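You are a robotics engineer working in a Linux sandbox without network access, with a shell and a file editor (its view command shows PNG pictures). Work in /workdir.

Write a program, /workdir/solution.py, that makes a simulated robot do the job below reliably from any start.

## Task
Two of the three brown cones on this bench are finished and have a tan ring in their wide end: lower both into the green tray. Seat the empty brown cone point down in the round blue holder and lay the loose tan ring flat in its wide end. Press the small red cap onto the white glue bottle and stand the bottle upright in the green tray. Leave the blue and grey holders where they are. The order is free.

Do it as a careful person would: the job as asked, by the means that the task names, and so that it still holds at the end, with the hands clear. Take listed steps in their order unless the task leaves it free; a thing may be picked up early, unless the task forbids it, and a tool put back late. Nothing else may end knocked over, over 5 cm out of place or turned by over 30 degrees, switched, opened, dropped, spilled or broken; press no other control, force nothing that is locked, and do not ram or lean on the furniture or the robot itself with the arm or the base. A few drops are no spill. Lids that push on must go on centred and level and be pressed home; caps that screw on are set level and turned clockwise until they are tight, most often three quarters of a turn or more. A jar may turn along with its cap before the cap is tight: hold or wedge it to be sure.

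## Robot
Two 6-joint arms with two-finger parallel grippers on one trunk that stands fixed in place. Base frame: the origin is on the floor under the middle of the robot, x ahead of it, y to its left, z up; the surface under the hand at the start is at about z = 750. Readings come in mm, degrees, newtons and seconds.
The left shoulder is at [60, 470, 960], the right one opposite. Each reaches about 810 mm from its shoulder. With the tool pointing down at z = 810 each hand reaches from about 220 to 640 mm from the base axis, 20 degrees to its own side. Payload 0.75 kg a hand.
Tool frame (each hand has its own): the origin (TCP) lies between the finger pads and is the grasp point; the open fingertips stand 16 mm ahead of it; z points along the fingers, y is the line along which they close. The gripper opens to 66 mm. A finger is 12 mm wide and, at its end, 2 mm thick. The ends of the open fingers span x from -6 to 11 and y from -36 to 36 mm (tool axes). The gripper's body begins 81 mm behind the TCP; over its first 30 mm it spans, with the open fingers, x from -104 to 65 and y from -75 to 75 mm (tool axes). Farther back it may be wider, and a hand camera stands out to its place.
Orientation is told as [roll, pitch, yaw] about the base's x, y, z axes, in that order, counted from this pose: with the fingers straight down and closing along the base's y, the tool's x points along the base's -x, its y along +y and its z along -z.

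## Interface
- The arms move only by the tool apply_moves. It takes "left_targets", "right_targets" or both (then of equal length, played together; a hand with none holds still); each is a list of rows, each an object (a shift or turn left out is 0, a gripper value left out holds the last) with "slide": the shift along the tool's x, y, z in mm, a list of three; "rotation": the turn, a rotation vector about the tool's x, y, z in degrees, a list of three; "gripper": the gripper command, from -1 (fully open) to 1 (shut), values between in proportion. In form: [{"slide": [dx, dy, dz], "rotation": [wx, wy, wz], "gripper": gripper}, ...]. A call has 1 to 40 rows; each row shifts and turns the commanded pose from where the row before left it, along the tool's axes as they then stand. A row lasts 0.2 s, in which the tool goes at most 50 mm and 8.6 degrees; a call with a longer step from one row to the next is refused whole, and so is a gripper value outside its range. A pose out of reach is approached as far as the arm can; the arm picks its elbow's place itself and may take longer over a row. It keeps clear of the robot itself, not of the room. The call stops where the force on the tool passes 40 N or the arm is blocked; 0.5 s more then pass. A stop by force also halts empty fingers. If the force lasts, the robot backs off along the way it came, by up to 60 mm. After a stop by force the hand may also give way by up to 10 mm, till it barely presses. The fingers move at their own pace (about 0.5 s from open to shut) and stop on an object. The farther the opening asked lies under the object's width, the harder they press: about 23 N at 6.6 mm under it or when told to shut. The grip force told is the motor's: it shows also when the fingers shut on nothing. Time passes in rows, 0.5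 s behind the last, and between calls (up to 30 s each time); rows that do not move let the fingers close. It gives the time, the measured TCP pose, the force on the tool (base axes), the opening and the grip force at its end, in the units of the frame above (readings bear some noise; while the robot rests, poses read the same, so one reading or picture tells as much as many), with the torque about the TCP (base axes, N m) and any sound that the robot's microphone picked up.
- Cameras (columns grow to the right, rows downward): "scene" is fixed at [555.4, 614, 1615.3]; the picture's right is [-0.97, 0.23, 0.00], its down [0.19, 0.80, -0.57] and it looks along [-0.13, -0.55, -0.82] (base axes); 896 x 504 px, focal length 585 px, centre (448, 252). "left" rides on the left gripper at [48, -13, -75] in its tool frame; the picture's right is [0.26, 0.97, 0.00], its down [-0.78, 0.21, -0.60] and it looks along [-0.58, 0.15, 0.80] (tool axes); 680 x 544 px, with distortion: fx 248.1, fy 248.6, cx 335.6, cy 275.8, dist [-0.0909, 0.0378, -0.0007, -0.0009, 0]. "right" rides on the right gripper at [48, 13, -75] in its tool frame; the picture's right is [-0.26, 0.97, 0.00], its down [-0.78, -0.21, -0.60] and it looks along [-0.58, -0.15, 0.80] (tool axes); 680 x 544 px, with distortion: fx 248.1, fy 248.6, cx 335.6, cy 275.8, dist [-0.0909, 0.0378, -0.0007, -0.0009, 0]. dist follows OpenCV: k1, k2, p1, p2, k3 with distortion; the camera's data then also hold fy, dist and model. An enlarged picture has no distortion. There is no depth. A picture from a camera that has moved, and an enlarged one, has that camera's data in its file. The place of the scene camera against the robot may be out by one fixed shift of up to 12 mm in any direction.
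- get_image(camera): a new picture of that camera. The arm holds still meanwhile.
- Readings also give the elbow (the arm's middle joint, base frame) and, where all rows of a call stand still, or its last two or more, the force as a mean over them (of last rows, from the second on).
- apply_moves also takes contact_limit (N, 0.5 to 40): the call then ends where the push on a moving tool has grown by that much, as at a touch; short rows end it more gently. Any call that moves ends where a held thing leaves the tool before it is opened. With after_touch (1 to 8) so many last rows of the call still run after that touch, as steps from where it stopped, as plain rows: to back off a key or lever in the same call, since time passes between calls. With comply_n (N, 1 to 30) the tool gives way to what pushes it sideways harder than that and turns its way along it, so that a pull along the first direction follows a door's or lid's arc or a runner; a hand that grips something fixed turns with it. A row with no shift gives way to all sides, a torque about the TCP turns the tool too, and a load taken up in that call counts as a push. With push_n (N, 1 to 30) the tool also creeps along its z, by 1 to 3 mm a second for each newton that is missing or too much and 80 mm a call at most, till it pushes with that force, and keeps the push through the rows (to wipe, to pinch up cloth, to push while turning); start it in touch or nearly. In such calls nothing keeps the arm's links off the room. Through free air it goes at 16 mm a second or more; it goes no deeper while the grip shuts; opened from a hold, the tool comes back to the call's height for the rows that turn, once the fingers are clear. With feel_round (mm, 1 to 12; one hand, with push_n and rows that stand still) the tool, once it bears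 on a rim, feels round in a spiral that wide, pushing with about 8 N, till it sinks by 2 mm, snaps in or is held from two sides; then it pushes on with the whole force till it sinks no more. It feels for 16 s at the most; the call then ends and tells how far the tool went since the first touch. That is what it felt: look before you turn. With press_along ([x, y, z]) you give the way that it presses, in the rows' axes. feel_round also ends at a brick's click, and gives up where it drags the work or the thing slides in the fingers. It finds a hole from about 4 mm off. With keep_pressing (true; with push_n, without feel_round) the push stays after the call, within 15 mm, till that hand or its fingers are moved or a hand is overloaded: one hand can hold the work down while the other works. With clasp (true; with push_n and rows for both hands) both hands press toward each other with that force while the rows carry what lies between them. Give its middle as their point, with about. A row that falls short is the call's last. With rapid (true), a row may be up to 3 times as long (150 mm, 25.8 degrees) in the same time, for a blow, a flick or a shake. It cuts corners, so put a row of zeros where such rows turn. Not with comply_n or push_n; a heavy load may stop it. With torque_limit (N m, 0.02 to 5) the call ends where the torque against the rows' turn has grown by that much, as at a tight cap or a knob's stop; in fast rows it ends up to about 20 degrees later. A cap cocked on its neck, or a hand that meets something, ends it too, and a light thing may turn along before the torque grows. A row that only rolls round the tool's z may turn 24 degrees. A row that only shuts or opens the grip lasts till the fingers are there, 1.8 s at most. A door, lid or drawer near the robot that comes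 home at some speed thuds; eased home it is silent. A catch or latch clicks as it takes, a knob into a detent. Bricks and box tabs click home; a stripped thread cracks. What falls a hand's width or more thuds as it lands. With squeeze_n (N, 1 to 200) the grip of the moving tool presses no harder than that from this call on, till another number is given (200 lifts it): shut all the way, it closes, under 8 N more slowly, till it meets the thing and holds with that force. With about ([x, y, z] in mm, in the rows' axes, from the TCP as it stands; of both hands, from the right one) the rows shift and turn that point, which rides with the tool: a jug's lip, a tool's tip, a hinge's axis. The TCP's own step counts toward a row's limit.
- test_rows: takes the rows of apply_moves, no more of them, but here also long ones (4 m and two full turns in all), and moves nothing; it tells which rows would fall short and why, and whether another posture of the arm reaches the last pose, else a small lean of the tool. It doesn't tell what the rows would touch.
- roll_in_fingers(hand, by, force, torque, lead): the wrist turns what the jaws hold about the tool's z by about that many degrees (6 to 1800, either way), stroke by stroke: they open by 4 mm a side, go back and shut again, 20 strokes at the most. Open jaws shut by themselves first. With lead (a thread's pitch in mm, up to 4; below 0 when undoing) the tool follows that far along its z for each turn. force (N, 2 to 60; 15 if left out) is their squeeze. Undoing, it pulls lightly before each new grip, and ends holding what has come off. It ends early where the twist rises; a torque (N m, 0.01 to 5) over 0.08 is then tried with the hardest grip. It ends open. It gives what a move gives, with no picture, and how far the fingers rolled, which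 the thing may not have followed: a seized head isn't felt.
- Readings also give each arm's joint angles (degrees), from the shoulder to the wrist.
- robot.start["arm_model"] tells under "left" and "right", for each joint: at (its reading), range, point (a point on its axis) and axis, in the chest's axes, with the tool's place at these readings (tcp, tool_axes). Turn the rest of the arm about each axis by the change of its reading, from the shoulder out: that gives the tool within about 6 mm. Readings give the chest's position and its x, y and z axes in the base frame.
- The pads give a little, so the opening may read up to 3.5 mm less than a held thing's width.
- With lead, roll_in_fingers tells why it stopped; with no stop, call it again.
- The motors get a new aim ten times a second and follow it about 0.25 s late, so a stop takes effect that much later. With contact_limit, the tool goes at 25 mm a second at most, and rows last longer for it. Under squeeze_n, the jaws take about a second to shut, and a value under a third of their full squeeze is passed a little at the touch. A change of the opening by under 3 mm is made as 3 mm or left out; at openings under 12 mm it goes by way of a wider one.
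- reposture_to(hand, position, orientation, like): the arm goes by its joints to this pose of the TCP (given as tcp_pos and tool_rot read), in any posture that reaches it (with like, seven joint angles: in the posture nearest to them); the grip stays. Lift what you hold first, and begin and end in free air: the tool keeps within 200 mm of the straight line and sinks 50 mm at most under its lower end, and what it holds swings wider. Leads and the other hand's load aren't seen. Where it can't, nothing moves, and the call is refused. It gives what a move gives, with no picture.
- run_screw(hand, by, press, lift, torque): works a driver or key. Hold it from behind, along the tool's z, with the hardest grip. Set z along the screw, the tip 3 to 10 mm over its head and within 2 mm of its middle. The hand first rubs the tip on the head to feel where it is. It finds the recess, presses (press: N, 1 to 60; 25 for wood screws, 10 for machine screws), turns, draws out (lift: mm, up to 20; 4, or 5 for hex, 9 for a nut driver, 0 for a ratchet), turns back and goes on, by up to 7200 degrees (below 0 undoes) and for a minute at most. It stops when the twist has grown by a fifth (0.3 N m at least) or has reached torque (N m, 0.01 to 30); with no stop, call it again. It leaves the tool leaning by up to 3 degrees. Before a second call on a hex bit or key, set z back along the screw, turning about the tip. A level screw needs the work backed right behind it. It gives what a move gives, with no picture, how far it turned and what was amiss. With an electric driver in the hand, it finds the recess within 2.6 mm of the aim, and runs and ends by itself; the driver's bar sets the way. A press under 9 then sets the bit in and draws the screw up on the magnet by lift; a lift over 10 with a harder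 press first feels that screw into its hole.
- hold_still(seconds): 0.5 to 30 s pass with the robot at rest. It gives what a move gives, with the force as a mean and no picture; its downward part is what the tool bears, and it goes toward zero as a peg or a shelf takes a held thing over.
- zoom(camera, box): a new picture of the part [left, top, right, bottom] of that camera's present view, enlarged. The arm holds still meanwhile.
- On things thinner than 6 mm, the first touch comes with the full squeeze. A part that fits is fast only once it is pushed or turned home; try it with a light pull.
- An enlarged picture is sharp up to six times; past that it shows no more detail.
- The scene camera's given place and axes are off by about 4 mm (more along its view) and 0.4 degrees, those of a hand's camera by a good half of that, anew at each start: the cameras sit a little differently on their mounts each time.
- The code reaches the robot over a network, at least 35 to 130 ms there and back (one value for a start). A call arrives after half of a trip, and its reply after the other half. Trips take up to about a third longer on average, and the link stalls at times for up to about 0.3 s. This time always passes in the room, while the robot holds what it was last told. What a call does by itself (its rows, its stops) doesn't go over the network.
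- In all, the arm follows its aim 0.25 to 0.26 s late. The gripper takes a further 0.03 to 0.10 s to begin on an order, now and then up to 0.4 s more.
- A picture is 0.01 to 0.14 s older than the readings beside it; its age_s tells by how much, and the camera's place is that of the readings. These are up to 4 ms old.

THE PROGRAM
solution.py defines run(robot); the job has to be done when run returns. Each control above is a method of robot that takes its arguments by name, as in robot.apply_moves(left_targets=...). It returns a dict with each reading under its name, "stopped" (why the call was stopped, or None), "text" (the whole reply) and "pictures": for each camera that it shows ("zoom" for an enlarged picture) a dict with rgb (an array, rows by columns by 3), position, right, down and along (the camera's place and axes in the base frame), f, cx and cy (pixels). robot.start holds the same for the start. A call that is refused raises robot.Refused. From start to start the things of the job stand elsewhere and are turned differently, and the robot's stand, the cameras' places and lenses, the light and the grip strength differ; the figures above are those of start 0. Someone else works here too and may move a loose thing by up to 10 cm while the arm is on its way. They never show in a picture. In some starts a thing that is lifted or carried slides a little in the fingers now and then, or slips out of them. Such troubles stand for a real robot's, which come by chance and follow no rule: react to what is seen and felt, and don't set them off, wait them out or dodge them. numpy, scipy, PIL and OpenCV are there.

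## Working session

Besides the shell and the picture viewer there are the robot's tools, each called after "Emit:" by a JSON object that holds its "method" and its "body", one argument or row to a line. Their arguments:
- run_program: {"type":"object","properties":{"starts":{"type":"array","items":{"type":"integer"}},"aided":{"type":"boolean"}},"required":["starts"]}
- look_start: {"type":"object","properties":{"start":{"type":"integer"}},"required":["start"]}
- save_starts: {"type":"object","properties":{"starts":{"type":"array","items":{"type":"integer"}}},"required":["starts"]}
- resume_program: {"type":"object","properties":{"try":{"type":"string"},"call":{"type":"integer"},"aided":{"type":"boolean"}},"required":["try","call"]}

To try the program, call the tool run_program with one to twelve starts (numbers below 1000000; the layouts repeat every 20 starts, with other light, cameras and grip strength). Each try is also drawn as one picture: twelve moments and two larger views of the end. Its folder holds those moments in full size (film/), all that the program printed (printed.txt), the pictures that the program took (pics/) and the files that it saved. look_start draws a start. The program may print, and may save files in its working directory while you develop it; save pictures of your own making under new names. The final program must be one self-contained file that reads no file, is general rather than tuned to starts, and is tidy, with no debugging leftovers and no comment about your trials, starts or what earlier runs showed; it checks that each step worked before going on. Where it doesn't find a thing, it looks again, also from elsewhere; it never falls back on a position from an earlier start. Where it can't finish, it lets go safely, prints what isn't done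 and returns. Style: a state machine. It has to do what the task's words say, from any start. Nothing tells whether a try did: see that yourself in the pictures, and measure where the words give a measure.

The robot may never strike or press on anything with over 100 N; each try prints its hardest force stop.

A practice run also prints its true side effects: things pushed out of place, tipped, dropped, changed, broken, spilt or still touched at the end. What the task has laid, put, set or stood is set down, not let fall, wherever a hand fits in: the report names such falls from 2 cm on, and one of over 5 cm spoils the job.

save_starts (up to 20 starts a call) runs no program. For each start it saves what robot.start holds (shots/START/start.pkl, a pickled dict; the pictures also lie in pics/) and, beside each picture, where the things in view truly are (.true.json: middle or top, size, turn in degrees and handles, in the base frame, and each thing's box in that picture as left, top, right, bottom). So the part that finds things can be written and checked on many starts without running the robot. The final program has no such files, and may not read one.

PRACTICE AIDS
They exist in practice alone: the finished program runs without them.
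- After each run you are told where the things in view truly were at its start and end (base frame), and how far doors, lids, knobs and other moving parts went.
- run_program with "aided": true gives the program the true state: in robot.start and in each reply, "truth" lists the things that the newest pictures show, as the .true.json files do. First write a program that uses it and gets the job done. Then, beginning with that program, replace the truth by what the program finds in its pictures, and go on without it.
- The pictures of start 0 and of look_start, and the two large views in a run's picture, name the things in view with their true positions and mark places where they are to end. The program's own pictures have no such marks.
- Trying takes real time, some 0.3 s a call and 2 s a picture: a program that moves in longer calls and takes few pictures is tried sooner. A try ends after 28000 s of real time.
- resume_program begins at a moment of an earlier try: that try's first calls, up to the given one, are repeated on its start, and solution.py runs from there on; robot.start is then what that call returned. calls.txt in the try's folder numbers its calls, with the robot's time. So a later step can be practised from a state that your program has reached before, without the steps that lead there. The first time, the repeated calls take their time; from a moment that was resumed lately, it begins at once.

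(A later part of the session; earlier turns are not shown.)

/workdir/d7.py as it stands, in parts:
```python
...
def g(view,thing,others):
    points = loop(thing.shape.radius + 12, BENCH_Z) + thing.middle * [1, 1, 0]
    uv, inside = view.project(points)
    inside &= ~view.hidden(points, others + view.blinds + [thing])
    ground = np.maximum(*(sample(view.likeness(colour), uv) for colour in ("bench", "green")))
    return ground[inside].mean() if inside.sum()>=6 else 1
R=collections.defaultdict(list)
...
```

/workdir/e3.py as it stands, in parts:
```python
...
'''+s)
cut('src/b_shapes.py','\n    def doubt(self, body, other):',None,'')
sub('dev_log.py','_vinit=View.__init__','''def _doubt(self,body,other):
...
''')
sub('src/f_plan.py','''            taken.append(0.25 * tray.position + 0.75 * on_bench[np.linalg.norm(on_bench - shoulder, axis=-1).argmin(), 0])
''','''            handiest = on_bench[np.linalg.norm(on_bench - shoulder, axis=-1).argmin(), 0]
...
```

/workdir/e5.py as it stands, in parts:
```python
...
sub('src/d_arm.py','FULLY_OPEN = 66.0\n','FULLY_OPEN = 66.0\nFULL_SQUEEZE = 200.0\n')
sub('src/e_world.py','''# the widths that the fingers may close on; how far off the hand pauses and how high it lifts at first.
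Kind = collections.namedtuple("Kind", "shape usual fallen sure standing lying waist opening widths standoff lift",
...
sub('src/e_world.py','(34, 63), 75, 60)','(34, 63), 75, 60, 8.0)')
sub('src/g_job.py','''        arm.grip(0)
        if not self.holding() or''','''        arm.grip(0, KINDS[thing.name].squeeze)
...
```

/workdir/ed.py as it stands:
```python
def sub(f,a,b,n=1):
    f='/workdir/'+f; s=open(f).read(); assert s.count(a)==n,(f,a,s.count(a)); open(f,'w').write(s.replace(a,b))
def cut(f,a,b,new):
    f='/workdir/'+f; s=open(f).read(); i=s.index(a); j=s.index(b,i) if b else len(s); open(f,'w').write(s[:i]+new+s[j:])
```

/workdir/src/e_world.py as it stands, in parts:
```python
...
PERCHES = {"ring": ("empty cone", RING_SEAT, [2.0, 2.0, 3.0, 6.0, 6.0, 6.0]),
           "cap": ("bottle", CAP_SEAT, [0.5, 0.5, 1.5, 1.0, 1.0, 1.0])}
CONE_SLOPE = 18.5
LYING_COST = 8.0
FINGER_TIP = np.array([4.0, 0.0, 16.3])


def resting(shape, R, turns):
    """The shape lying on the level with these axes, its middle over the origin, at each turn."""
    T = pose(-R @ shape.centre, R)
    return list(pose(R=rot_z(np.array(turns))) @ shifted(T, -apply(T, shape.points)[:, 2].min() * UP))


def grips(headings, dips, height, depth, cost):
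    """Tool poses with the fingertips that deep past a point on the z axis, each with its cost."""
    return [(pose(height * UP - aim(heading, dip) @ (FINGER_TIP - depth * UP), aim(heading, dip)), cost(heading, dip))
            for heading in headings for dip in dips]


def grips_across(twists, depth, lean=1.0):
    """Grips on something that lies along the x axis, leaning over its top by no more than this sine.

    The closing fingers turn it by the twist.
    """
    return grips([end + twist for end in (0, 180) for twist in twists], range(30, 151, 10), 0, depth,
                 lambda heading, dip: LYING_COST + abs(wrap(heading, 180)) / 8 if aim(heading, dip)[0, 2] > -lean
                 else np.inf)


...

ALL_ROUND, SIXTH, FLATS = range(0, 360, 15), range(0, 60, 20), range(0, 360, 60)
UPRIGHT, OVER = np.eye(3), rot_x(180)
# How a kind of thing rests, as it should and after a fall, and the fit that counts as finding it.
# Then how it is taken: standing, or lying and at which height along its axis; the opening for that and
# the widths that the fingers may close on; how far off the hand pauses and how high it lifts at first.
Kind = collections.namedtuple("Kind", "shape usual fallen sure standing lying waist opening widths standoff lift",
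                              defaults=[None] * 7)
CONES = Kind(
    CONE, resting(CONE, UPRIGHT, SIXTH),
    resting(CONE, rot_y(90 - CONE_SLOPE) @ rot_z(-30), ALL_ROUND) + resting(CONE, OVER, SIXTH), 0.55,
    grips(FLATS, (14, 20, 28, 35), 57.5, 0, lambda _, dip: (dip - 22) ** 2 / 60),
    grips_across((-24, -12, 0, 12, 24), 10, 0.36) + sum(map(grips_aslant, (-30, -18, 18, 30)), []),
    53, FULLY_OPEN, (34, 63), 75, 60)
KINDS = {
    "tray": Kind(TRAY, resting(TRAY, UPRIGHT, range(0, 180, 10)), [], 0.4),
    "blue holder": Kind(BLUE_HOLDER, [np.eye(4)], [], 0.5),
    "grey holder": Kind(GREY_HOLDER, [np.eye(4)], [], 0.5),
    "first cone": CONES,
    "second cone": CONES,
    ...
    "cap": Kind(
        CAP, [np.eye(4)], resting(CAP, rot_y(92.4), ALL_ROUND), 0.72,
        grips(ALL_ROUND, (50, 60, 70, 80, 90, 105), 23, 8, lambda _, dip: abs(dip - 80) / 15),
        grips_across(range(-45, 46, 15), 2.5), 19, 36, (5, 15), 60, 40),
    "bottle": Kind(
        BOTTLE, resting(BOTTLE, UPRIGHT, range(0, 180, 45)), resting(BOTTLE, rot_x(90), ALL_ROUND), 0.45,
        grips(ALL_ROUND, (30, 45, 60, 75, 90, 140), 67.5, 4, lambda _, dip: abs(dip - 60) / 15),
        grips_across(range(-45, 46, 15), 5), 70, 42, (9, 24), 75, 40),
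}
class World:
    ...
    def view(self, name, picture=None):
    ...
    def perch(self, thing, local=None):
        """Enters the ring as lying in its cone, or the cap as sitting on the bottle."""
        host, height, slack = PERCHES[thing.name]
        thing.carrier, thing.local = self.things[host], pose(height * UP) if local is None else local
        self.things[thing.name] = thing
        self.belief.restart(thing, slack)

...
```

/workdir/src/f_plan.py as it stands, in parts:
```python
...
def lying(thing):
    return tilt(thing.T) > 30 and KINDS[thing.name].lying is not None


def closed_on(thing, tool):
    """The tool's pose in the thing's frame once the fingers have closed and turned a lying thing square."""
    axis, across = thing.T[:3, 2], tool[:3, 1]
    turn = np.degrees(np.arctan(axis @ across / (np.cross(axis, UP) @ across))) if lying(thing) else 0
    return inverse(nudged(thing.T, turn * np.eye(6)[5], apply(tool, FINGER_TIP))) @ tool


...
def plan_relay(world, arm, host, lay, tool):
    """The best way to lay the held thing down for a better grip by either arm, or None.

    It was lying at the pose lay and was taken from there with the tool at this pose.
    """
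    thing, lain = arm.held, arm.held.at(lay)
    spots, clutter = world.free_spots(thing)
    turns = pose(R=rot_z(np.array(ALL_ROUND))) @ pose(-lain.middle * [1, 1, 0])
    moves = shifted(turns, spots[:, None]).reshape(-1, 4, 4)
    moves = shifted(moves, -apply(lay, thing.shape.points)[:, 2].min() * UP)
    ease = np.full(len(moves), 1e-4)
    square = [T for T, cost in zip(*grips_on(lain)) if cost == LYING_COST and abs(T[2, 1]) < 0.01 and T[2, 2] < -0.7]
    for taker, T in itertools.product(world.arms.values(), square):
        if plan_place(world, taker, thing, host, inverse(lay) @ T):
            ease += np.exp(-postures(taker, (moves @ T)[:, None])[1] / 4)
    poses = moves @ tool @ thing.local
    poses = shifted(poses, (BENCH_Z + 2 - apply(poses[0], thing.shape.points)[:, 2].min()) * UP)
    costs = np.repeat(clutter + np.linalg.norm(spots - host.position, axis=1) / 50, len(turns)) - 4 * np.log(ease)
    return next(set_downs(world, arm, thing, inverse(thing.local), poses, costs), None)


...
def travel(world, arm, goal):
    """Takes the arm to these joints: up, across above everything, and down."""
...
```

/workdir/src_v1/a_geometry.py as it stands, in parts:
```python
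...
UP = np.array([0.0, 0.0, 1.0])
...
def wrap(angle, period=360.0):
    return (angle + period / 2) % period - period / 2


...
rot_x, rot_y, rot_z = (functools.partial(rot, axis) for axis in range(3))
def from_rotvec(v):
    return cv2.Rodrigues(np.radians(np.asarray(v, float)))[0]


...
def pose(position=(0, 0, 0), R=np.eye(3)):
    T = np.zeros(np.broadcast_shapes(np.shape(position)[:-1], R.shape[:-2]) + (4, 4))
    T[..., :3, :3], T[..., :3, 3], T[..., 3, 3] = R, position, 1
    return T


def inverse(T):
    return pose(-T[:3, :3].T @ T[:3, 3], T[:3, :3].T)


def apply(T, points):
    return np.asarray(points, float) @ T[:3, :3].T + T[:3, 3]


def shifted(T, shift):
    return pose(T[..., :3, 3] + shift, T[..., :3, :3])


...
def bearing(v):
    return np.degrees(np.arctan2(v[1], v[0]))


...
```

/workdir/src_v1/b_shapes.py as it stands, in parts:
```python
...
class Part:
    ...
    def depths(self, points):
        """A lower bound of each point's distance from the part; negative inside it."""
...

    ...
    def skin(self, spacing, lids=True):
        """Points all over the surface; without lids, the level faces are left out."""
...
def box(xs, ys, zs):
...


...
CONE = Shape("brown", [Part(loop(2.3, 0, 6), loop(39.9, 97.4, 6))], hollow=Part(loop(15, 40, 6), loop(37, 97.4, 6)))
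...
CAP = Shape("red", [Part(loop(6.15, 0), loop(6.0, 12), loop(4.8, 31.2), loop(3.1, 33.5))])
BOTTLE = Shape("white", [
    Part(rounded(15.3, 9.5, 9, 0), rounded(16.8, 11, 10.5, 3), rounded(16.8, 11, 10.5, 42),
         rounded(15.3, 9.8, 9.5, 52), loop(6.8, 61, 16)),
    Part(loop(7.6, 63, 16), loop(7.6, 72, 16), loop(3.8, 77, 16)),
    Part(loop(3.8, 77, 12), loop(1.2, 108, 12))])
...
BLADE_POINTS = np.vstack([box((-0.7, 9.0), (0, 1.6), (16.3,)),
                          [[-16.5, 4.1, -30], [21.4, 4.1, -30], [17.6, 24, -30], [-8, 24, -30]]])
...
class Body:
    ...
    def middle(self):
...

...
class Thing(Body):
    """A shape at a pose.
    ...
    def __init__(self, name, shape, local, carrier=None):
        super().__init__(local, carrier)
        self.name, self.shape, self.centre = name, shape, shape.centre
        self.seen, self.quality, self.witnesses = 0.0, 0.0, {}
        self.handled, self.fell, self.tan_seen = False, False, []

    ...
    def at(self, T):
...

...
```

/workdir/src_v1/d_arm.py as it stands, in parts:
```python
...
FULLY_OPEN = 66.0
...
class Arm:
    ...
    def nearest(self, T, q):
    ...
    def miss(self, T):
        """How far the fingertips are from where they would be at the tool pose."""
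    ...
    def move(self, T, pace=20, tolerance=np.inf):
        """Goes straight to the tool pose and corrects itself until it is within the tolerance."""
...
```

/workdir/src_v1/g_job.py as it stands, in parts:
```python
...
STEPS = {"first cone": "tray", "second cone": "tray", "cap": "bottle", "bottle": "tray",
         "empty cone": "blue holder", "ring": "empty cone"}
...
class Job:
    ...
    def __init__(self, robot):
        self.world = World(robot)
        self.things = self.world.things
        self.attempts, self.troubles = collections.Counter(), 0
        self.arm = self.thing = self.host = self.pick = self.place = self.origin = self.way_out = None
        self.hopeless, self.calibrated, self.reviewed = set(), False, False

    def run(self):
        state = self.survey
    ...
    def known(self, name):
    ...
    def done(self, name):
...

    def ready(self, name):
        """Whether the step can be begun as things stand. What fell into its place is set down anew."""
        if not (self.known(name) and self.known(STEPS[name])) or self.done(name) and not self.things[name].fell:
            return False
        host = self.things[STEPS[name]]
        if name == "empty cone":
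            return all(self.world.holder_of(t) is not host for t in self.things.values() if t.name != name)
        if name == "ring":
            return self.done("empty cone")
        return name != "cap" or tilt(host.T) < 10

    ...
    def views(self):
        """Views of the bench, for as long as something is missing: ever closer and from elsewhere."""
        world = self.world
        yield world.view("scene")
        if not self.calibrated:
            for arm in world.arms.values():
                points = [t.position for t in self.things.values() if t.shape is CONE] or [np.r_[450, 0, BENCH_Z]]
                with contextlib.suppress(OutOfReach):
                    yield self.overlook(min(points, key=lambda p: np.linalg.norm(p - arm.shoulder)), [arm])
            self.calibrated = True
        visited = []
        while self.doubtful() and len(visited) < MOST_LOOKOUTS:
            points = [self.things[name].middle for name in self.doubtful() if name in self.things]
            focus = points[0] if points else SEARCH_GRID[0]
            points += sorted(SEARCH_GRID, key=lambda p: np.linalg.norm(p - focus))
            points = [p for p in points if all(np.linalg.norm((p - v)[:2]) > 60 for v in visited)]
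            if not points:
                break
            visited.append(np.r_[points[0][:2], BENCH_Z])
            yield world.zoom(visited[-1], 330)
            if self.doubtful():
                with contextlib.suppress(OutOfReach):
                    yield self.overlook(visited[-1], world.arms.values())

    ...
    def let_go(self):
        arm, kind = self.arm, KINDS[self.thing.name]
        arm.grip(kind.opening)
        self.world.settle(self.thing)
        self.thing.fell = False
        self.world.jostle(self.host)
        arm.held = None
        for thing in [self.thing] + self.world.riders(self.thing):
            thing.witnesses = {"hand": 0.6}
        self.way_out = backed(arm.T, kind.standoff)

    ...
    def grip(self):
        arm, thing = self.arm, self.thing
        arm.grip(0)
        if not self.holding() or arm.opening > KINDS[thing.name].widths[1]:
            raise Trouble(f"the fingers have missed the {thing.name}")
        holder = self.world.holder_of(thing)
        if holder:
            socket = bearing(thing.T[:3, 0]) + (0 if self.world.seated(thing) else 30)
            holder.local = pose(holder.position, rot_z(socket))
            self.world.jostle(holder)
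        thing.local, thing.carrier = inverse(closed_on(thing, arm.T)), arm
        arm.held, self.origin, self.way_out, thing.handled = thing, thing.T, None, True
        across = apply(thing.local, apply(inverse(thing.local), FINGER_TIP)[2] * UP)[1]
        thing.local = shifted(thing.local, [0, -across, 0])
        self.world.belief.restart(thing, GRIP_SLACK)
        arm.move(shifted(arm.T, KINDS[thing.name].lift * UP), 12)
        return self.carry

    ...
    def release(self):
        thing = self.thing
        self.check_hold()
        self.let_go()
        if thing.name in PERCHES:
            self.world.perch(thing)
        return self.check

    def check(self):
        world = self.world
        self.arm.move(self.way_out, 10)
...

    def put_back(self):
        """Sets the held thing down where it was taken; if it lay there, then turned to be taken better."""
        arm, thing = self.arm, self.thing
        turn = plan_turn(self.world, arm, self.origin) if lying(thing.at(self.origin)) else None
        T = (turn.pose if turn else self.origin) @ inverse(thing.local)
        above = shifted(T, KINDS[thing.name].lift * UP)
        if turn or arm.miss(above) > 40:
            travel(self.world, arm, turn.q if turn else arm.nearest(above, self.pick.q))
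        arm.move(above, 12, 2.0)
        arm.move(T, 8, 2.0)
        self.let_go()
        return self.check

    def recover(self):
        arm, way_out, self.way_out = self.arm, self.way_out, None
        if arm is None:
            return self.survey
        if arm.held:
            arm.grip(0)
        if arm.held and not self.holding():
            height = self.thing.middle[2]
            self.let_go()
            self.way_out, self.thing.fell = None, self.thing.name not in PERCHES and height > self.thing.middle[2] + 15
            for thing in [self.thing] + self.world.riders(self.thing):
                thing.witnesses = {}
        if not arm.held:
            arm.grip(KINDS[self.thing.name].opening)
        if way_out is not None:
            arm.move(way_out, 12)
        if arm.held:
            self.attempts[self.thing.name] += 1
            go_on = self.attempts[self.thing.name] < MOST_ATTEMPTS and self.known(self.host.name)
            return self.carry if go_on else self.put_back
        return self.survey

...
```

View /workdir/pics/m.png

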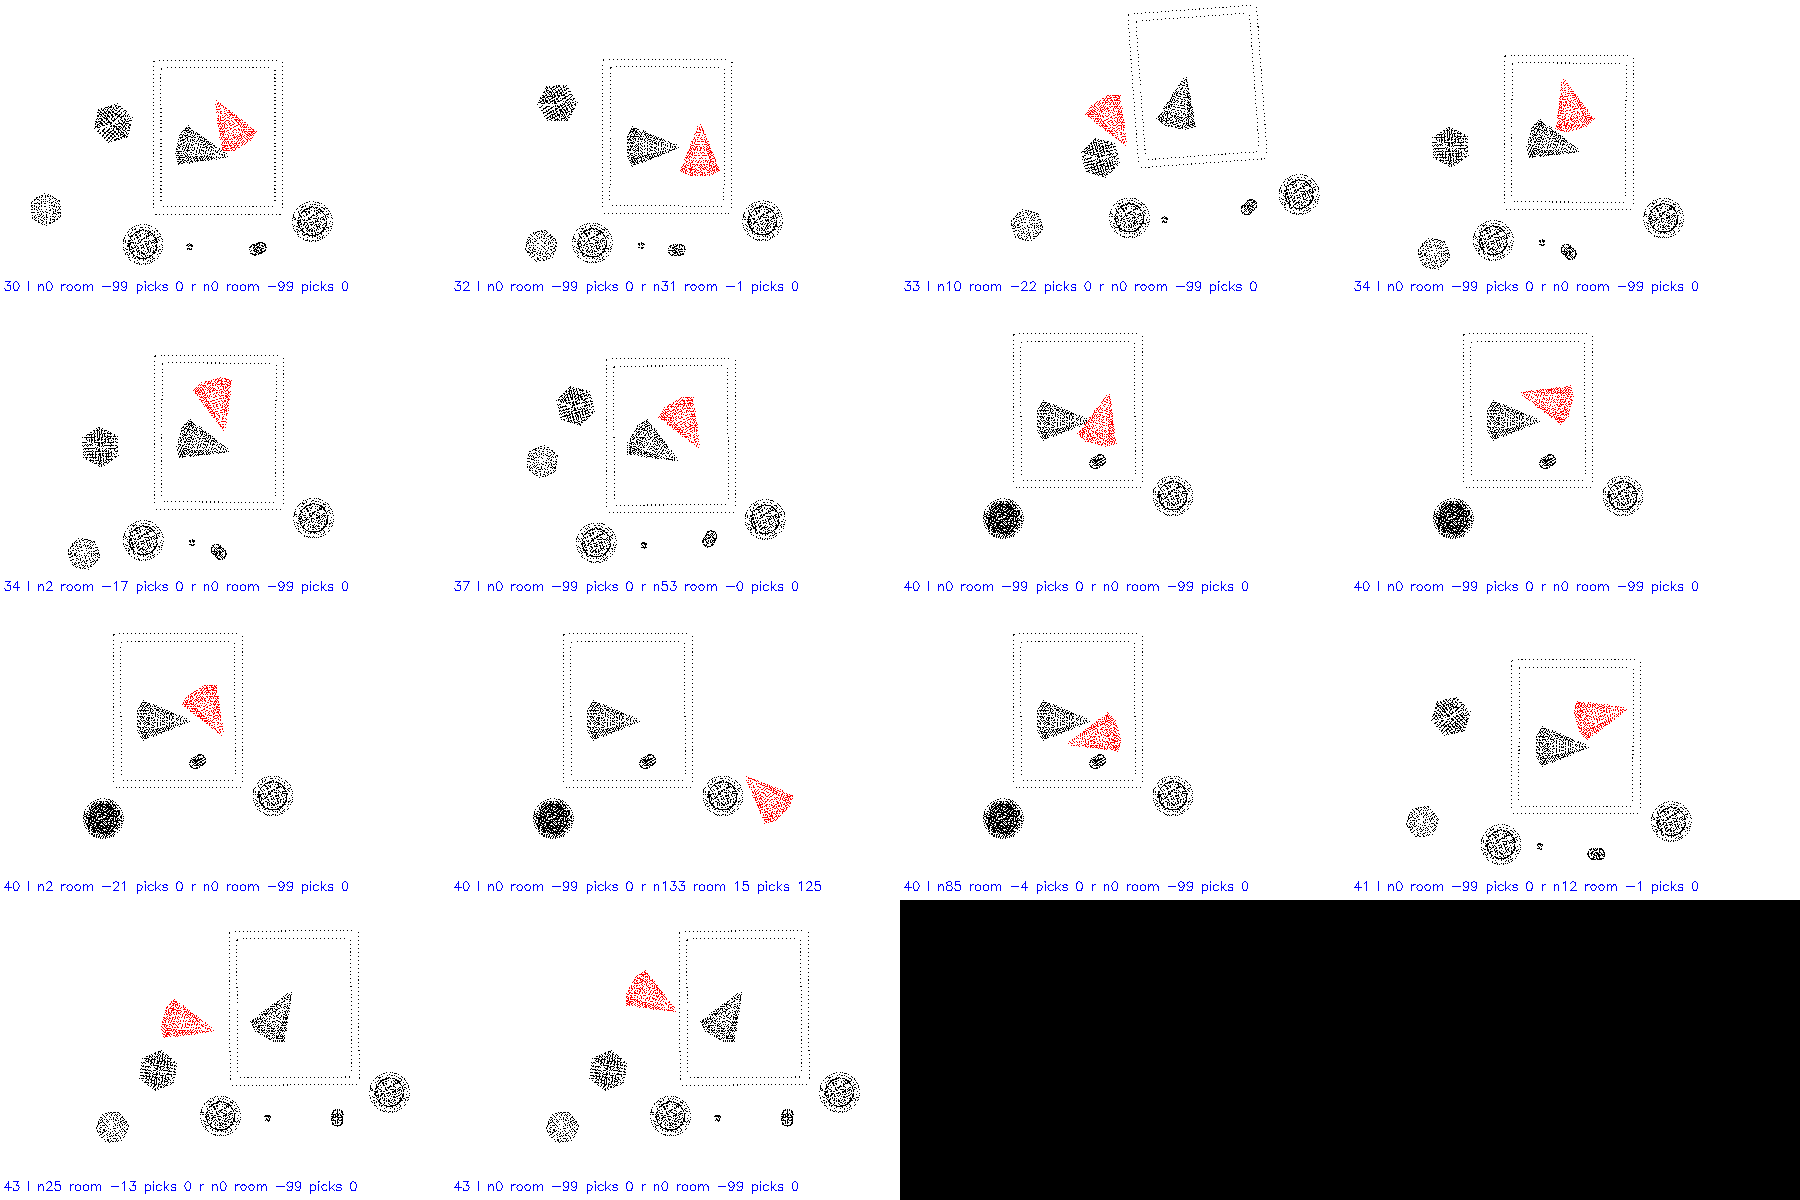

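```bash
cd /workdir && cat > t32.py <<'E'
from lib import *
P=CONE.parts[0].skin(1.0)
rest=KINDS['first cone'].fallen[0]; t=Thing('first cone',CONE,rest)
def contact(T):
    p=apply(inverse(T)@rest,P); s=16.3-p[:,2]
    lo=-0.7-s*15.8/46.3; hi=9+s*12.4/46.3; m=(s>0)&(s<70)&(p[:,0]>lo)&(p[:,0]<hi); rel=np.minimum(s*4.1/46.3,4.1)
    if not m.any(): return None
    a=(p[m,1]-rel[m]); b=(-p[m,1]-rel[m]); i=a.argmax(); j=b.argmax()
    return a[i],b[j],s[m][i],s[m][j],P[m][i][2]
for waist in (53,45):
  frame=pose(apply(rest,waist*UP))
  for roll in (0,18,30):
    turn = pose(R=rot_y(-CONE_SLOPE) @ rot_x(roll) @ rot_y(CONE_SLOPE)) @ pose([0, roll / 6, 0])
    print('waist',waist,'roll',roll)
    for dip in range(30,141,10):
        out=[]
        for tw in (0,12,-12,24):
            T=frame@turn@grips([tw],[dip],0,10-roll/4,lambda *a:0)[0][0]
            c=contact(T); out.append('%4.1f'%(33-max(c[:2])))
            if tw==0: w=c; low=min(apply(T,BLADE_POINTS*[1,k,1]+[0,33*k,0])[:,2].min() for k in (1,-1))
        print('  dip',dip,'clear',*out,'width %.0f at %.0f/%.0f from tip, z %.0f  low %.1f'%(w[0]+w[1],w[2],w[3],w[4],low))
E
python t32.py
```

```text
waist 53 roll 0
  dip 30 clear  7.8  4.1  4.1 -1.4 width 50 at 4/4 from tip, z 61  low 9.4
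  dip 40 clear  8.1  4.2  4.2 -1.3 width 50 at 6/6 from tip, z 60  low 8.4
  dip 50 clear  8.2  4.3  4.3 -1.6 width 50 at 7/7 from tip, z 60  low 7.8
  dip 60 clear  8.3  4.2  4.2 -2.3 width 49 at 8/8 from tip, z 60  low 7.5
  dip 70 clear  8.4  4.0  4.0 -3.3 width 49 at 10/11 from tip, z 61  low 7.6
  dip 80 clear  8.4  2.9  2.9 -4.6 width 49 at 12/11 from tip, z 62  low 8.0
  dip 90 clear  7.9  2.4  2.7 -6.8 width 50 at 13/13 from tip, z 62  low 8.7
  dip 100 clear  7.5  1.0  1.0 -10.7 width 51 at 15/16 from tip, z 63  low 8.0
  dip 110 clear  6.5 -2.8 -2.9 -16.8 width 53 at 19/20 from tip, z 68  low 7.7
  dip 120 clear  3.2 -8.1 -7.9 -17.6 width 60 at 49/50 from tip, z 96  low 7.7
  dip 130 clear -1.4 -11.1 -11.1 -17.5 width 69 at 49/49 from tip, z 97  low 8.0
  dip 140 clear -2.8 -10.9 -10.9 -17.4 width 72 at 51/51 from tip, z 97  low 8.7
waist 53 roll 18
  dip 30 clear  7.7  4.4  9.2 -1.3 width 45 at 0/2 from tip, z 58  low 2.7
  dip 40 clear  7.6  4.5  9.1 -1.2 width 45 at 0/9 from tip, z 59  low 2.4
  dip 50 clear  7.3  4.5  9.1 -0.5 width 46 at 0/11 from tip, z 59  low 2.3
  dip 60 clear  7.1  3.6  9.1 -2.6 width 46 at 0/12 from tip, z 58  low 2.5
  dip 70 clear  6.6  2.2  8.9 -5.1 width 46 at 0/13 from tip, z 58  low 2.8
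  dip 80 clear  6.0  0.9  8.9 -8.7 width 47 at 0/15 from tip, z 57  low 3.4
  dip 90 clear  5.0 -1.8  8.7 -13.5 width 47 at 0/17 from tip, z 56  low 4.1
  dip 100 clear  3.6 -4.9  3.7 -17.0 width 50 at 42/22 from tip, z 87  low 3.5
  dip 110 clear  1.2 -11.0  0.7 -16.8 width 56 at 50/30 from tip, z 97  low 3.0
  dip 120 clear -3.8 -11.3 -2.1 -16.7 width 62 at 47/47 from tip, z 97  low 2.7
  dip 130 clear -3.8 -11.1 -4.0 -16.7 width 64 at 46/50 from tip, z 97  low 2.5
  dip 140 clear -3.8 -11.1 -5.8 -16.8 width 66 at 45/51 from tip, z 97  low 2.6
waist 53 roll 30
  dip 30 clear  6.9  3.5  8.7 -2.1 width 42 at 0/1 from tip, z 57  low -0.3
  dip 40 clear  6.9  3.0  8.7 -2.8 width 42 at 0/2 from tip, z 57  low -0.2
  dip 50 clear  7.0  2.9  8.8 -2.9 width 42 at 1/3 from tip, z 57  low 0.1
  dip 60 clear  6.8  3.0  8.8 -3.1 width 43 at 3/4 from tip, z 58  low 0.4
  dip 70 clear  6.5  2.8  8.7 -3.9 width 43 at 15/14 from tip, z 62  low 0.9
  dip 80 clear  5.6  0.7  8.6 -8.0 width 45 at 18/18 from tip, z 66  low 1.6
  dip 90 clear  4.4 -2.2  8.3 -14.5 width 47 at 22/22 from tip, z 70  low 2.3
  dip 100 clear  2.7 -7.1  4.8 -16.2 width 51 at 27/27 from tip, z 77  low 2.0
  dip 110 clear -1.0 -10.1  0.0 -17.2 width 58 at 41/41 from tip, z 92  low 1.3
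  dip 120 clear -2.6 -10.8 -0.7 -18.2 width 61 at 44/44 from tip, z 97  low 0.8
  dip 130 clear -2.7 -11.3 -1.4 -18.8 width 61 at 43/43 from tip, z 97  low 0.4
  dip 140 clear -2.8 -11.8 -1.8 -19.3 width 62 at 43/43 from tip, z 97  low 0.1
waist 45 roll 0
  dip 30 clear 10.7  7.3  7.4  2.5 width 45 at 5/5 from tip, z 53  low 6.8
  dip 40 clear 11.3  7.4  7.5  2.6 width 43 at 5/5 from tip, z 53  low 5.9
  dip 50 clear 11.5  7.5  7.6  2.2 width 43 at 8/7 from tip, z 52  low 5.3
  dip 60 clear 11.6  7.6  7.7  1.4 width 43 at 9/8 from tip, z 52  low 5.0
  dip 70 clear 11.2  7.1  7.1  0.6 width 44 at 10/10 from tip, z 53  low 5.1
  dip 80 clear 11.2  6.8  6.8 -1.0 width 44 at 12/11 from tip, z 54  low 5.5
  dip 90 clear 11.2  6.3  6.0 -2.5 width 44 at 14/12 from tip, z 55  low 6.2
  dip 100 clear 10.4  4.9  4.6 -6.6 width 45 at 16/15 from tip, z 57  low 5.5
  dip 110 clear  9.6 -0.5 -0.7 -15.1 width 47 at 19/20 from tip, z 59  low 5.2
  dip 120 clear  5.2 -7.1 -7.3 -20.2 width 56 at 58/58 from tip, z 97  low 5.2
  dip 130 clear -0.5 -12.3 -12.3 -20.0 width 67 at 57/57 from tip, z 97  low 5.5
  dip 140 clear -2.8 -12.3 -12.3 -19.9 width 72 at 59/59 from tip, z 97  low 6.1
waist 45 roll 18
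  dip 30 clear 10.4  7.2 12.0  2.1 width 40 at 0/1 from tip, z 51  low 0.2
  dip 40 clear 10.3  7.4 12.1  2.1 width 40 at 1/8 from tip, z 51  low -0.1
  dip 50 clear 10.3  7.4 12.0  2.9 width 40 at 0/7 from tip, z 51  low -0.2
  dip 60 clear  9.8  6.5 11.8  1.3 width 40 at 0/11 from tip, z 50  low -0.1
  dip 70 clear  9.5  5.6 11.7 -1.1 width 41 at 1/12 from tip, z 50  low 0.3
  dip 80 clear  8.6  3.8 11.8 -4.1 width 41 at 1/14 from tip, z 49  low 0.8
  dip 90 clear  7.9  2.5 11.5 -8.6 width 42 at 2/17 from tip, z 49  low 1.6
  dip 100 clear  6.5 -1.0  7.0 -16.0 width 44 at 37/21 from tip, z 75  low 1.0
  dip 110 clear  4.5 -6.7  0.6 -19.4 width 51 at 59/29 from tip, z 97  low 0.5
  dip 120 clear -0.5 -12.5 -2.1 -19.3 width 58 at 55/52 from tip, z 97  low 0.1
  dip 130 clear -3.8 -12.5 -4.3 -19.2 width 64 at 53/57 from tip, z 97  low -0.0
  dip 140 clear -3.8 -12.5 -6.4 -19.2 width 66 at 53/59 from tip, z 97  low 0.1
waist 45 roll 30
  dip 30 clear  9.3  6.4 11.2  1.3 width 37 at 0/0 from tip, z 49  low -2.8
  dip 40 clear  9.6  6.3 11.3  0.7 width 37 at 0/1 from tip, z 50  low -2.7
  dip 50 clear  9.3  6.3 11.3  0.5 width 37 at 0/0 from tip, z 50  low -2.5
  dip 60 clear  9.3  6.0 11.4  0.3 width 37 at 0/1 from tip, z 50  low -2.1
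  dip 70 clear  9.2  5.6 11.3 -0.2 width 38 at 14/13 from tip, z 54  low -1.6
  dip 80 clear  8.5  3.7 11.2 -3.8 width 39 at 15/15 from tip, z 57  low -1.0
  dip 90 clear  7.5  1.2 11.0 -9.9 width 41 at 20/18 from tip, z 61  low -0.3
  dip 100 clear  5.6 -2.9  8.6 -17.6 width 45 at 26/26 from tip, z 68  low -0.6
  dip 110 clear  2.6 -10.6  0.6 -19.0 width 51 at 37/37 from tip, z 80  low -1.2
  dip 120 clear -2.5 -11.5 -1.5 -20.2 width 61 at 54/55 from tip, z 97  low -1.7
  dip 130 clear -2.5 -12.2 -2.2 -21.0 width 61 at 57/58 from tip, z 97  low -2.1
  dip 140 clear -2.5 -12.7 -2.7 -21.8 width 61 at 58/59 from tip, z 97  low -2.4
```

```bash
cd /workdir && python - <<'E'
from ed import *
cut('src/e_world.py','def grips_across(','ALL_ROUND, SIXTH, FLATS =','''def grips_across(twists, depth):
    """Grips on something that lies along the x axis. The closing fingers turn it by the twist."""
    return grips([end + twist for end in (0, 180) for twist in twists], range(30, 151, 10), 0, depth,
                 lambda heading, _: LYING_COST + abs(wrap(heading, 180)) / 8)


def grips_astride():
    """Grips on a lying cone, also rolled about its axis, shifted so that the open blades clear cone and ground."""
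    points = (CONE.parts[0].skin(2) - CONE_WAIST * UP) @ CONE_LYING.T
    for roll in (-30, -18, 0, 18, 30):
        turn = pose(R=rot_y(-CONE_SLOPE) @ rot_x(roll) @ rot_y(CONE_SLOPE))
        for T, cost in grips_across(range(-36, 37, 12), 10 - abs(roll) / 4):
            x, y, z = apply(inverse(turn @ T), points).T
            y = y[np.abs(x - FINGER_TIP[0]) < np.where(z < FINGER_TIP[2], 10 - 0.3 * z, 0)]
            spare = (FULLY_OPEN - np.ptp(y)) / 2
            uphill = np.sign((turn @ T)[2, 1]) * max(spare - 5, 0) * (roll != 0)
            if spare > 2.5:
                yield turn @ T @ pose([0, (y.max() + y.min()) / 2 + uphill, 0]), cost + 2 * max(6 - spare, 0)


''')
sub('src/e_world.py','''CONE_SLOPE = 18.5
''','''CONE_SLOPE = 18.5
CONE_LYING = rot_y(90 - CONE_SLOPE) @ rot_z(-30)
CONE_WAIST = 53.0
''')
cut('src/e_world.py','CONES = Kind(','KINDS = {','''CONES = Kind(
    CONE, resting(CONE, UPRIGHT, SIXTH), resting(CONE, CONE_LYING, ALL_ROUND) + resting(CONE, OVER, SIXTH), 0.55,
    grips(FLATS, (14, 20, 28, 35), 57.5, 0, lambda _, dip: (dip - 22) ** 2 / 60),
    list(grips_astride()), CONE_WAIST, FULLY_OPEN, (34, 63), 75, 60)
''')
E
python - <<'E'
from lib import *
t0=time.time(); G=list(grips_astride()); print(len(G),time.time()-t0)
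rest=KINDS['first cone'].fallen[0]; frame=pose(apply(rest,53*UP))
import collections
rows=collections.defaultdict(list)
for T,c in G:
    T=frame@T
    low=min(apply(T,BLADE_POINTS*[1,k,1]+[0,33*k,0])[:,2].min() for k in (1,-1))
    t=Thing('first cone',CONE,rest); g=closed_on(t,T); 
    h=abs(bearing(T[:3,2])); d=np.degrees(np.arcsin(-T[2,2]))
    rows[(int(h//20)*20,int(d//10)*10)].append((c,low,abs(g[2,1])))
for d in range(20,90,10): print(d,*['%3d:%4.1f/%4.1f'%(len(rows[h,d]),min(rows[h,d])[0],min(rows[h,d])[1]) if rows[h,d] else ' '*13 for h in range(0,180,20)])
print(max(x[2] for r in rows.values() for x in r),min(x[1] for r in rows.values() for x in r))
E
```

```text
382 0.1167595386505127
20   8: 8.0/ 3.4  16: 8.0/ 0.7   4:11.0/-1.2   4:18.9/-1.3                                                                      
30  22: 8.0/ 3.0  16: 8.0/ 0.8  16: 9.5/-0.2                                                                                    
40  26: 8.0/ 8.4  20: 8.0/ 1.0  20: 8.0/ 1.1   4:11.0/-1.7                                                                      
50  10: 8.0/ 7.8  20: 8.0/ 2.9  20: 8.0/ 1.3  16: 8.0/ 1.3                 4:13.2/ 2.4                                          
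60  10: 8.0/ 7.5  12: 9.5/ 4.1  12: 8.0/ 3.0  20: 8.0/ 3.3  12: 8.0/ 1.2   8: 8.4/-0.1   4:14.5/ 4.4   4:14.6/ 2.1              
70  12: 8.0/ 7.6   8:15.5/ 7.6   8: 9.5/ 4.5                14: 8.0/ 3.7                 8: 8.0/ 2.6                 4:11.5/ 8.0
80                                                                                                                              
0.03213601495170553 -6.739931545620248
```

```bash
cd /workdir && python - <<'E'
from ed import *
cut('src/e_world.py','def grips_astride(','ALL_ROUND, SIXTH, FLATS =','''def grips_astride():
    """Grips on a lying cone, also rolled about its axis, shifted so that the open blades clear cone and ground."""
    points = (CONE.parts[0].skin(2) - CONE_WAIST * UP) @ CONE_LYING.T
    tips = box((0, 9), (-FULLY_OPEN / 2, FULLY_OPEN / 2), (FINGER_TIP[2],))
    for roll in (-30, -18, 0, 18, 30):
        for T, cost in grips_across(range(-36, 37, 12), 10 - abs(roll) / 3.6):
            T = pose(R=rot_y(-CONE_SLOPE) @ rot_x(roll) @ rot_y(CONE_SLOPE)) @ T
            x, y, z = apply(inverse(T), points).T
            y = y[np.abs(x - FINGER_TIP[0]) < np.where(z < FINGER_TIP[2], 10 - 0.3 * z, 0)]
            spare = (FULLY_OPEN - np.ptp(y)) / 2
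            uphill = np.sign(T[2, 1]) * max(spare - 5, 0) if roll else 0
            T = T @ pose([0, (y.max() + y.min()) / 2 + uphill, 0])
            if spare > 2.5 and apply(T, tips)[:, 2].min() > points[:, 2].min() + 1:
                yield T, cost + 2 * max(6 - spare, 0) + abs(roll) / 30


''')
sub('src/f_plan.py',''' if cost == LYING_COST and abs(T[2, 1]) < 0.01 and T[2, 2] < -0.7]''',''' if cost == LYING_COST and T[2, 2] < -0.7]''')
# job wiring
sub('src/g_job.py','''        arm.held, self.origin, self.way_out, thing.handled = thing, thing.T, None, True
''','''        arm.held, self.origin, self.way_out, thing.handled = thing, (thing.T, arm.T), None, True
''')
cut('src/g_job.py','    def put_back(self):','        arm.move(above, 12, 2.0)','''    def put_back(self):
        """Sets the held thing down where it was taken; if it lay there, then where it can be taken better."""
        arm, thing = self.arm, self.thing
        rest, tool = self.origin
        relay = plan_relay(self.world, arm, self.host, rest, tool) if lying(thing.at(rest)) else None
        T = (relay.pose if relay else rest) @ inverse(thing.local)
        above = shifted(T, KINDS[thing.name].lift * UP)
        if relay or arm.miss(above) > 40:
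            travel(self.world, arm, relay.q if relay else arm.nearest(above, self.pick.q))
''')
sub('src/g_job.py','''        yield world.view("scene")
''','''        world.overview = world.view("scene")
        yield world.overview
''')
sub('src/g_job.py','''        self.hopeless, self.calibrated, self.reviewed = set(), False, False
''','''        self.hopeless, self.calibrated, self.reviewed = set(), False, False
        self.laid, self.fallen = [], set()
''')
sub('src/g_job.py','''    def ready(self, name):
        """Whether the step can be begun as things stand. What fell into its place is set down anew."""
        if not (self.known(name) and self.known(STEPS[name])) or self.done(name) and not self.things[name].fell:
''','''    def fell(self, name):
        """Whether a thing of its shape has fallen, and this one is nowhere that something was set down."""
        thing = self.things[name]
        return thing.shape in self.fallen and all(np.linalg.norm(thing.middle - spot) > 35 for spot in self.laid)

    def ready(self, name):
        """Whether the step can be begun as things stand. What fell into its place is set down anew."""
        if not (self.known(name) and self.known(STEPS[name])) or self.done(name) and not self.fell(name):
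''')
sub('src/g_job.py','''        self.thing.fell = False
''','')
sub('src/g_job.py','''        if thing.name in PERCHES:
            self.world.perch(thing)
        return self.check
''','''        if thing.name in PERCHES:
            self.world.perch(thing)
        else:
            self.laid.append(thing.middle)
        return self.check
''')
sub('src/g_job.py','''            self.way_out, self.thing.fell = None, self.thing.name not in PERCHES and height > self.thing.middle[2] + 15
''','''            self.way_out = None
            if self.thing.name not in PERCHES and height > self.thing.middle[2] + 15:
                self.fallen.add(self.thing.shape)
''')
sub('src/b_shapes.py','''        self.handled, self.fell, self.tan_seen = False, False, []''','''        self.handled, self.tan_seen = False, []''')
E
(timeout 550 python t30.py "second cone" 12 > /tmp/o1 2>&1) & (timeout 550 python t30.py "empty cone" 12 2 >/tmp/o2 2>&1;  timeout 300 python t30.py "bottle" 12 2 >>/tmp/o2 2>&1; timeout 100 python t30.py "cap" 12 2 >>/tmp/o2 2>&1); wait; cat /tmp/o1 /tmp/o2 | grep -v "Warn\|ret = \|r=np"
```

```text
start30 T0 T.(598,-5,-150) B0 T0 B0 T0 
start31 B0 T0 B0 T0 B0 B0 
start32 B0 T.(546,-50,180) B0 T0 B0 T0 
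start33 B0 T0 B0 T0 B.(590,21,29) B0 
start34 B0 T0 T.(637,12,-165) T0 T.(624,13,14) T0 
start35 B0 T0 B0 T0 B0 T0 
start36 B0 T0 B0 T0 B0 T0 
start37 B0 B0 B0 T0 B0 T0 
start40 T.(608,44,165) T.(642,64,-105) B0 T.(610,28,29) Bl(454,-175,-135) T0 
start41 T0 B0 B0 T0 B0 T0 
start42 B0 T0 B0 T0 B0 T0 
start43 B0 T0 B.(591,67,75) T0 B.(641,38,59) T0 
second cone bench [0.89 0.89] tray [0.81 0.81] 0.5138888888888888 time 187.6526505947113 worst 5.98971700668335
start30 B0 B0 B0 B0 B0 B0 
start31 B0 B0 B0 B0 B0 B0 
start32 B0 B0 B0 B0 B0 B0 
start33 B0 B0 B0 B0 B.(590,12,150) B0 
start34 B0 B0 B0 B0 B0 B0 
start35 B0 B0 B0 B0 B0 B0 
start36 B0 B0 B0 B0 B0 B0 
start37 B0 B0 B0 B0 B0 B0 
start40 B0 B0 B0 B0 B0 B0 
start41 B0 B0 B0 B0 B0 B0 
start42 B0 B0 B0 B0 B0 B0 
start43 B0 B0 B0 B0 B0 B0 
empty cone bench [0.99 0.99] tray [nan nan] 0.0 time 20.77946901321411 worst 0.8351049423217773
start30 B1 T.(450,-4,-90) T.(604,2,74) B0 B0 B0 
start31 T.(593,-15,-135) B2 B0 B0 T1 B2 
start32 B1 B1 B0 B0 B1 B2 
start33 B1 T.(617,-155,180) B0 T.(657,-167,-165) B1 B0 
start34 B1 B0 B1 B0 B0 T.(588,-53,-60) 
start35 T.(697,-102,135) T1 T.(495,-177,-105) B1 T1 B0 
start36 B2 B1 T.(671,-178,-45) B0 B0 B1 
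start37 T.(591,-33,74) B1 T1 B2 B0 B2 
start40 B0 T.(666,137,60) T1 T0 T1 B1 
start41 Bl(343,13,74) B0 T.(579,-54,-105) T1 B1 B1 
start42 B1 T1 T1 B0 T1 T1 
start43 B0 B1 B1 B1 T.(599,-158,149) T.(609,-170,105) 
bottle bench [0.98 0.43] tray [0.46 0.04] 0.3611111111111111 time 93.4919056892395 worst 2.657975673675537
start30 B0 B1 B0 B1 B0 B0 
start31 B0 B0 B0 B0 B0 B0 
start32 B0 B.(373,0,-45) B1 B0 T1 B1 
start33 B0 B0 B0 B0 B0 B1 
start34 B0 B0 B0 B1 B1 B0 
start35 B0 B0 B0 B0 B0 B0 
start36 B0 B0 B1 B0 B0 B0 
start37 B0 B0 T0 B0 B0 B0 
start40 B.(411,-38,-75) B1 B0 B0 B0 B0 
start41 B0 B0 B0 B0 B1 B1 
start42 B.(417,-128,119) B0 B0 B0 B1 B1 
start43 T0 B1 B0 B0 B0 B0 
cap bench [0.96 0.75] tray [1.   0.67] 0.041666666666666664 time 36.50507950782776 worst 0.8899779319763184
```

```bash
cd /workdir && python - <<'E'
from ed import *
cut('src/e_world.py','def grips_across(','ALL_ROUND, SIXTH, FLATS =','''def grips_astride(shape, R, waist, opening, depths):
    """Grips round the waist of the shape as it lies with these axes along x, the waist at the origin.

    The hand may be rolled about the shape's axis, with a depth given for each roll, and twisted, by
    which the closing fingers will turn the thing. It is shifted so that the open blades clear
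    both thing and ground.
    """
    points = (np.vstack([part.skin(2) for part in shape.parts]) - waist * UP) @ R.T
    tips = box((0, 9), (-opening / 2, opening / 2), (FINGER_TIP[2],))
    headings = [end + twist for end in (0, 180) for twist in range(-48, 49, 12)]
    found = []
    for roll in {side * roll for roll in depths for side in (1, -1)}:
        for T, twist in grips(headings, range(30, 151, 10), 0, depths[abs(roll)], lambda h, _: abs(wrap(h, 180))):
            T = pose(R=from_rotvec(roll * R[:, 2])) @ T
            x, y, z = apply(inverse(T), points).T
            y = y[np.abs(x - FINGER_TIP[0]) < np.where(z < FINGER_TIP[2], 10 - 0.3 * z, 0)]
            spare = (opening - np.ptp(y)) / 2
            uphill = np.sign(T[2, 1]) * max(spare - 5, 0) if roll else 0
            T = T @ pose([0, (y.max() + y.min()) / 2 + uphill, 0])
            if spare > 2.5 and apply(T, tips)[:, 2].min() > points[:, 2].min() + 1:
                found.append((T, LYING_COST + twist / 8 + abs(roll) / 30 + 2 * max(6 - spare, 0)))
    return found


''')
sub('src/e_world.py','''CONE_LYING = rot_y(90 - CONE_SLOPE) @ rot_z(-30)
CONE_WAIST = 53.0
''','')
sub('src/e_world.py','CONE_SLOPE = 18.5\n','')
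sub('src/e_world.py','''UPRIGHT, OVER = np.eye(3), rot_x(180)
''','''UPRIGHT, OVER = np.eye(3), rot_x(180)
CONE_LYING, CAP_LYING, BOTTLE_LYING = rot_y(71.5) @ rot_z(-30), rot_y(92.4), rot_y(90) @ rot_z(90)
''')
sub('src/e_world.py','''    list(grips_astride()), CONE_WAIST, FULLY_OPEN, (34, 63), 75, 60)''','''    grips_astride(CONE, CONE_LYING, 53, FULLY_OPEN, {0: 10, 18: 5, 30: 1.7}), 53, FULLY_OPEN, (34, 63), 75, 60)''')
sub('src/e_world.py','resting(CAP, rot_y(92.4), ALL_ROUND)','resting(CAP, CAP_LYING, ALL_ROUND)')
sub('src/e_world.py','grips_across(range(-45, 46, 15), 2.5), 19, 36','grips_astride(CAP, CAP_LYING, 19, 36, {0: 2.5}), 19, 36')
sub('src/e_world.py','resting(BOTTLE, rot_x(90), ALL_ROUND)','resting(BOTTLE, BOTTLE_LYING, ALL_ROUND)')
sub('src/e_world.py','grips_across(range(-45, 46, 15), 5), 70, 42','grips_astride(BOTTLE, BOTTLE_LYING, 70, 42, {0: 5, 15: 4, 30: 3}), 70, 42')
E
python - <<'E'
import time; t0=time.time()
from lib import *
print(time.time()-t0,[(n,len(k.lying),sum(c==8 for T,c in k.lying)) for n,k in KINDS.items() if k.lying], BOTTLE_LYING, rot_x(90))
E
(timeout 550 python t30.py "bottle" 12 2 > /tmp/o1 2>&1) & (timeout 200 python t30.py "cap" 12 2 >/tmp/o2 2>&1;  timeout 300 python t30.py "first cone" 12 2 >>/tmp/o2 2>&1); wait; cat /tmp/o1 /tmp/o2 | grep -v "Warn\|ret = \|r=np"
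```

```text
0.664625883102417 [('first cone', 345, np.int64(16)), ('second cone', 345, np.int64(16)), ('empty cone', 345, np.int64(16)), ('cap', 162, np.int64(18)), ('bottle', 469, np.int64(22))] [[ 0. -0.  1.]
 [ 1.  0.  0.]
 [-0.  1.  0.]] [[ 1.  0.  0.]
 [ 0.  0. -1.]
 [ 0.  1.  0.]]
start30 T1 T2 T.(604,2,165) B1 B1 B0 
start31 B1 B1 B1 T.(569,1,59) T3 B1 
start32 B0 B0 T.(587,-27,75) B0 T0 T1 
start33 B1 T.(635,-147,165) Bl(401,-148,90) Bl(428,-195,-45) Bl(460,-247,14) B0 
start34 B1 T.(653,-10,119) T2 B1 B1 B1 
start35 B1 T1 T.(697,-102,-135) B0 B1 B1 
start36 B2 T1 B1 B1 B0 B1 
start37 T1 Bl(320,-41,-120) T1 T1 B1 T1 
start40 B1 B0 B0 T1 T.(682,116,-75) T.(596,39,75) 
start41 T.(610,-72,-149) B1 B0 Tl(470,6,-149) B0 B1 
start42 B0 B0 T1 T1 B1 T1 
start43 B0 T1 B1 T1 T1 B1 
bottle bench [0.91 0.33] tray [0.66 0.03] 0.4027777777777778 time 136.1893448829651 worst 2.833263874053955
start30 B0 B1 B0 B0 B0 B0 
start31 B0 B0 B0 B0 B0 B0 
start32 B0 B.(373,0,-45) B1 B0 T1 B1 
start33 B0 B0 B0 B0 B0 B1 
start34 B0 B0 B0 B1 B1 B0 
start35 B0 B0 B0 B0 B0 B0 
start36 B0 B0 B1 B0 B0 B0 
start37 B0 B0 T0 B0 B0 B0 
start40 B.(411,-38,-75) B1 B0 B0 B0 B0 
start41 B0 B0 B0 B0 B.(361,-58,90) B1 
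start42 B.(417,-128,119) B0 B0 B0 B1 B1 
start43 T0 B1 B0 B0 B0 B0 
cap bench [0.94 0.77] tray [1.   0.67] 0.041666666666666664 time 36.51038861274719 worst 0.8224523067474365
start30 T.(618,25,-120) T0 T0 T0 B0 T0 
start31 B0 T0 T0 T0 T.(647,-36,-45) T0 
start32 T0 T0 T.(640,80,0) B0 B0 T0 
start33 B.(463,7,105) T0 T0 T0 T0 T0 
start34 T0 T0 B0 B0 T.(605,31,165) T0 
start35 T0 T0 T0 T0 T.(630,-38,0) T0 
start36 T0 T0 B0 T0 B0 T0 
start37 T.(588,87,-135) T0 B0 T0 B0 T0 
start40 T.(676,18,165) B0 B0 T0 T0 T0 
start41 B0 T0 T0 T0 T0 T0 
start42 T0 T0 B.(610,79,135) B0 B0 T0 
start43 B0 T0 B1 T0 B0 T0 
first cone bench [0.9  0.85] tray [0.87 0.87] 0.7222222222222222 time 214.73154306411743 worst 9.730952024459839
```

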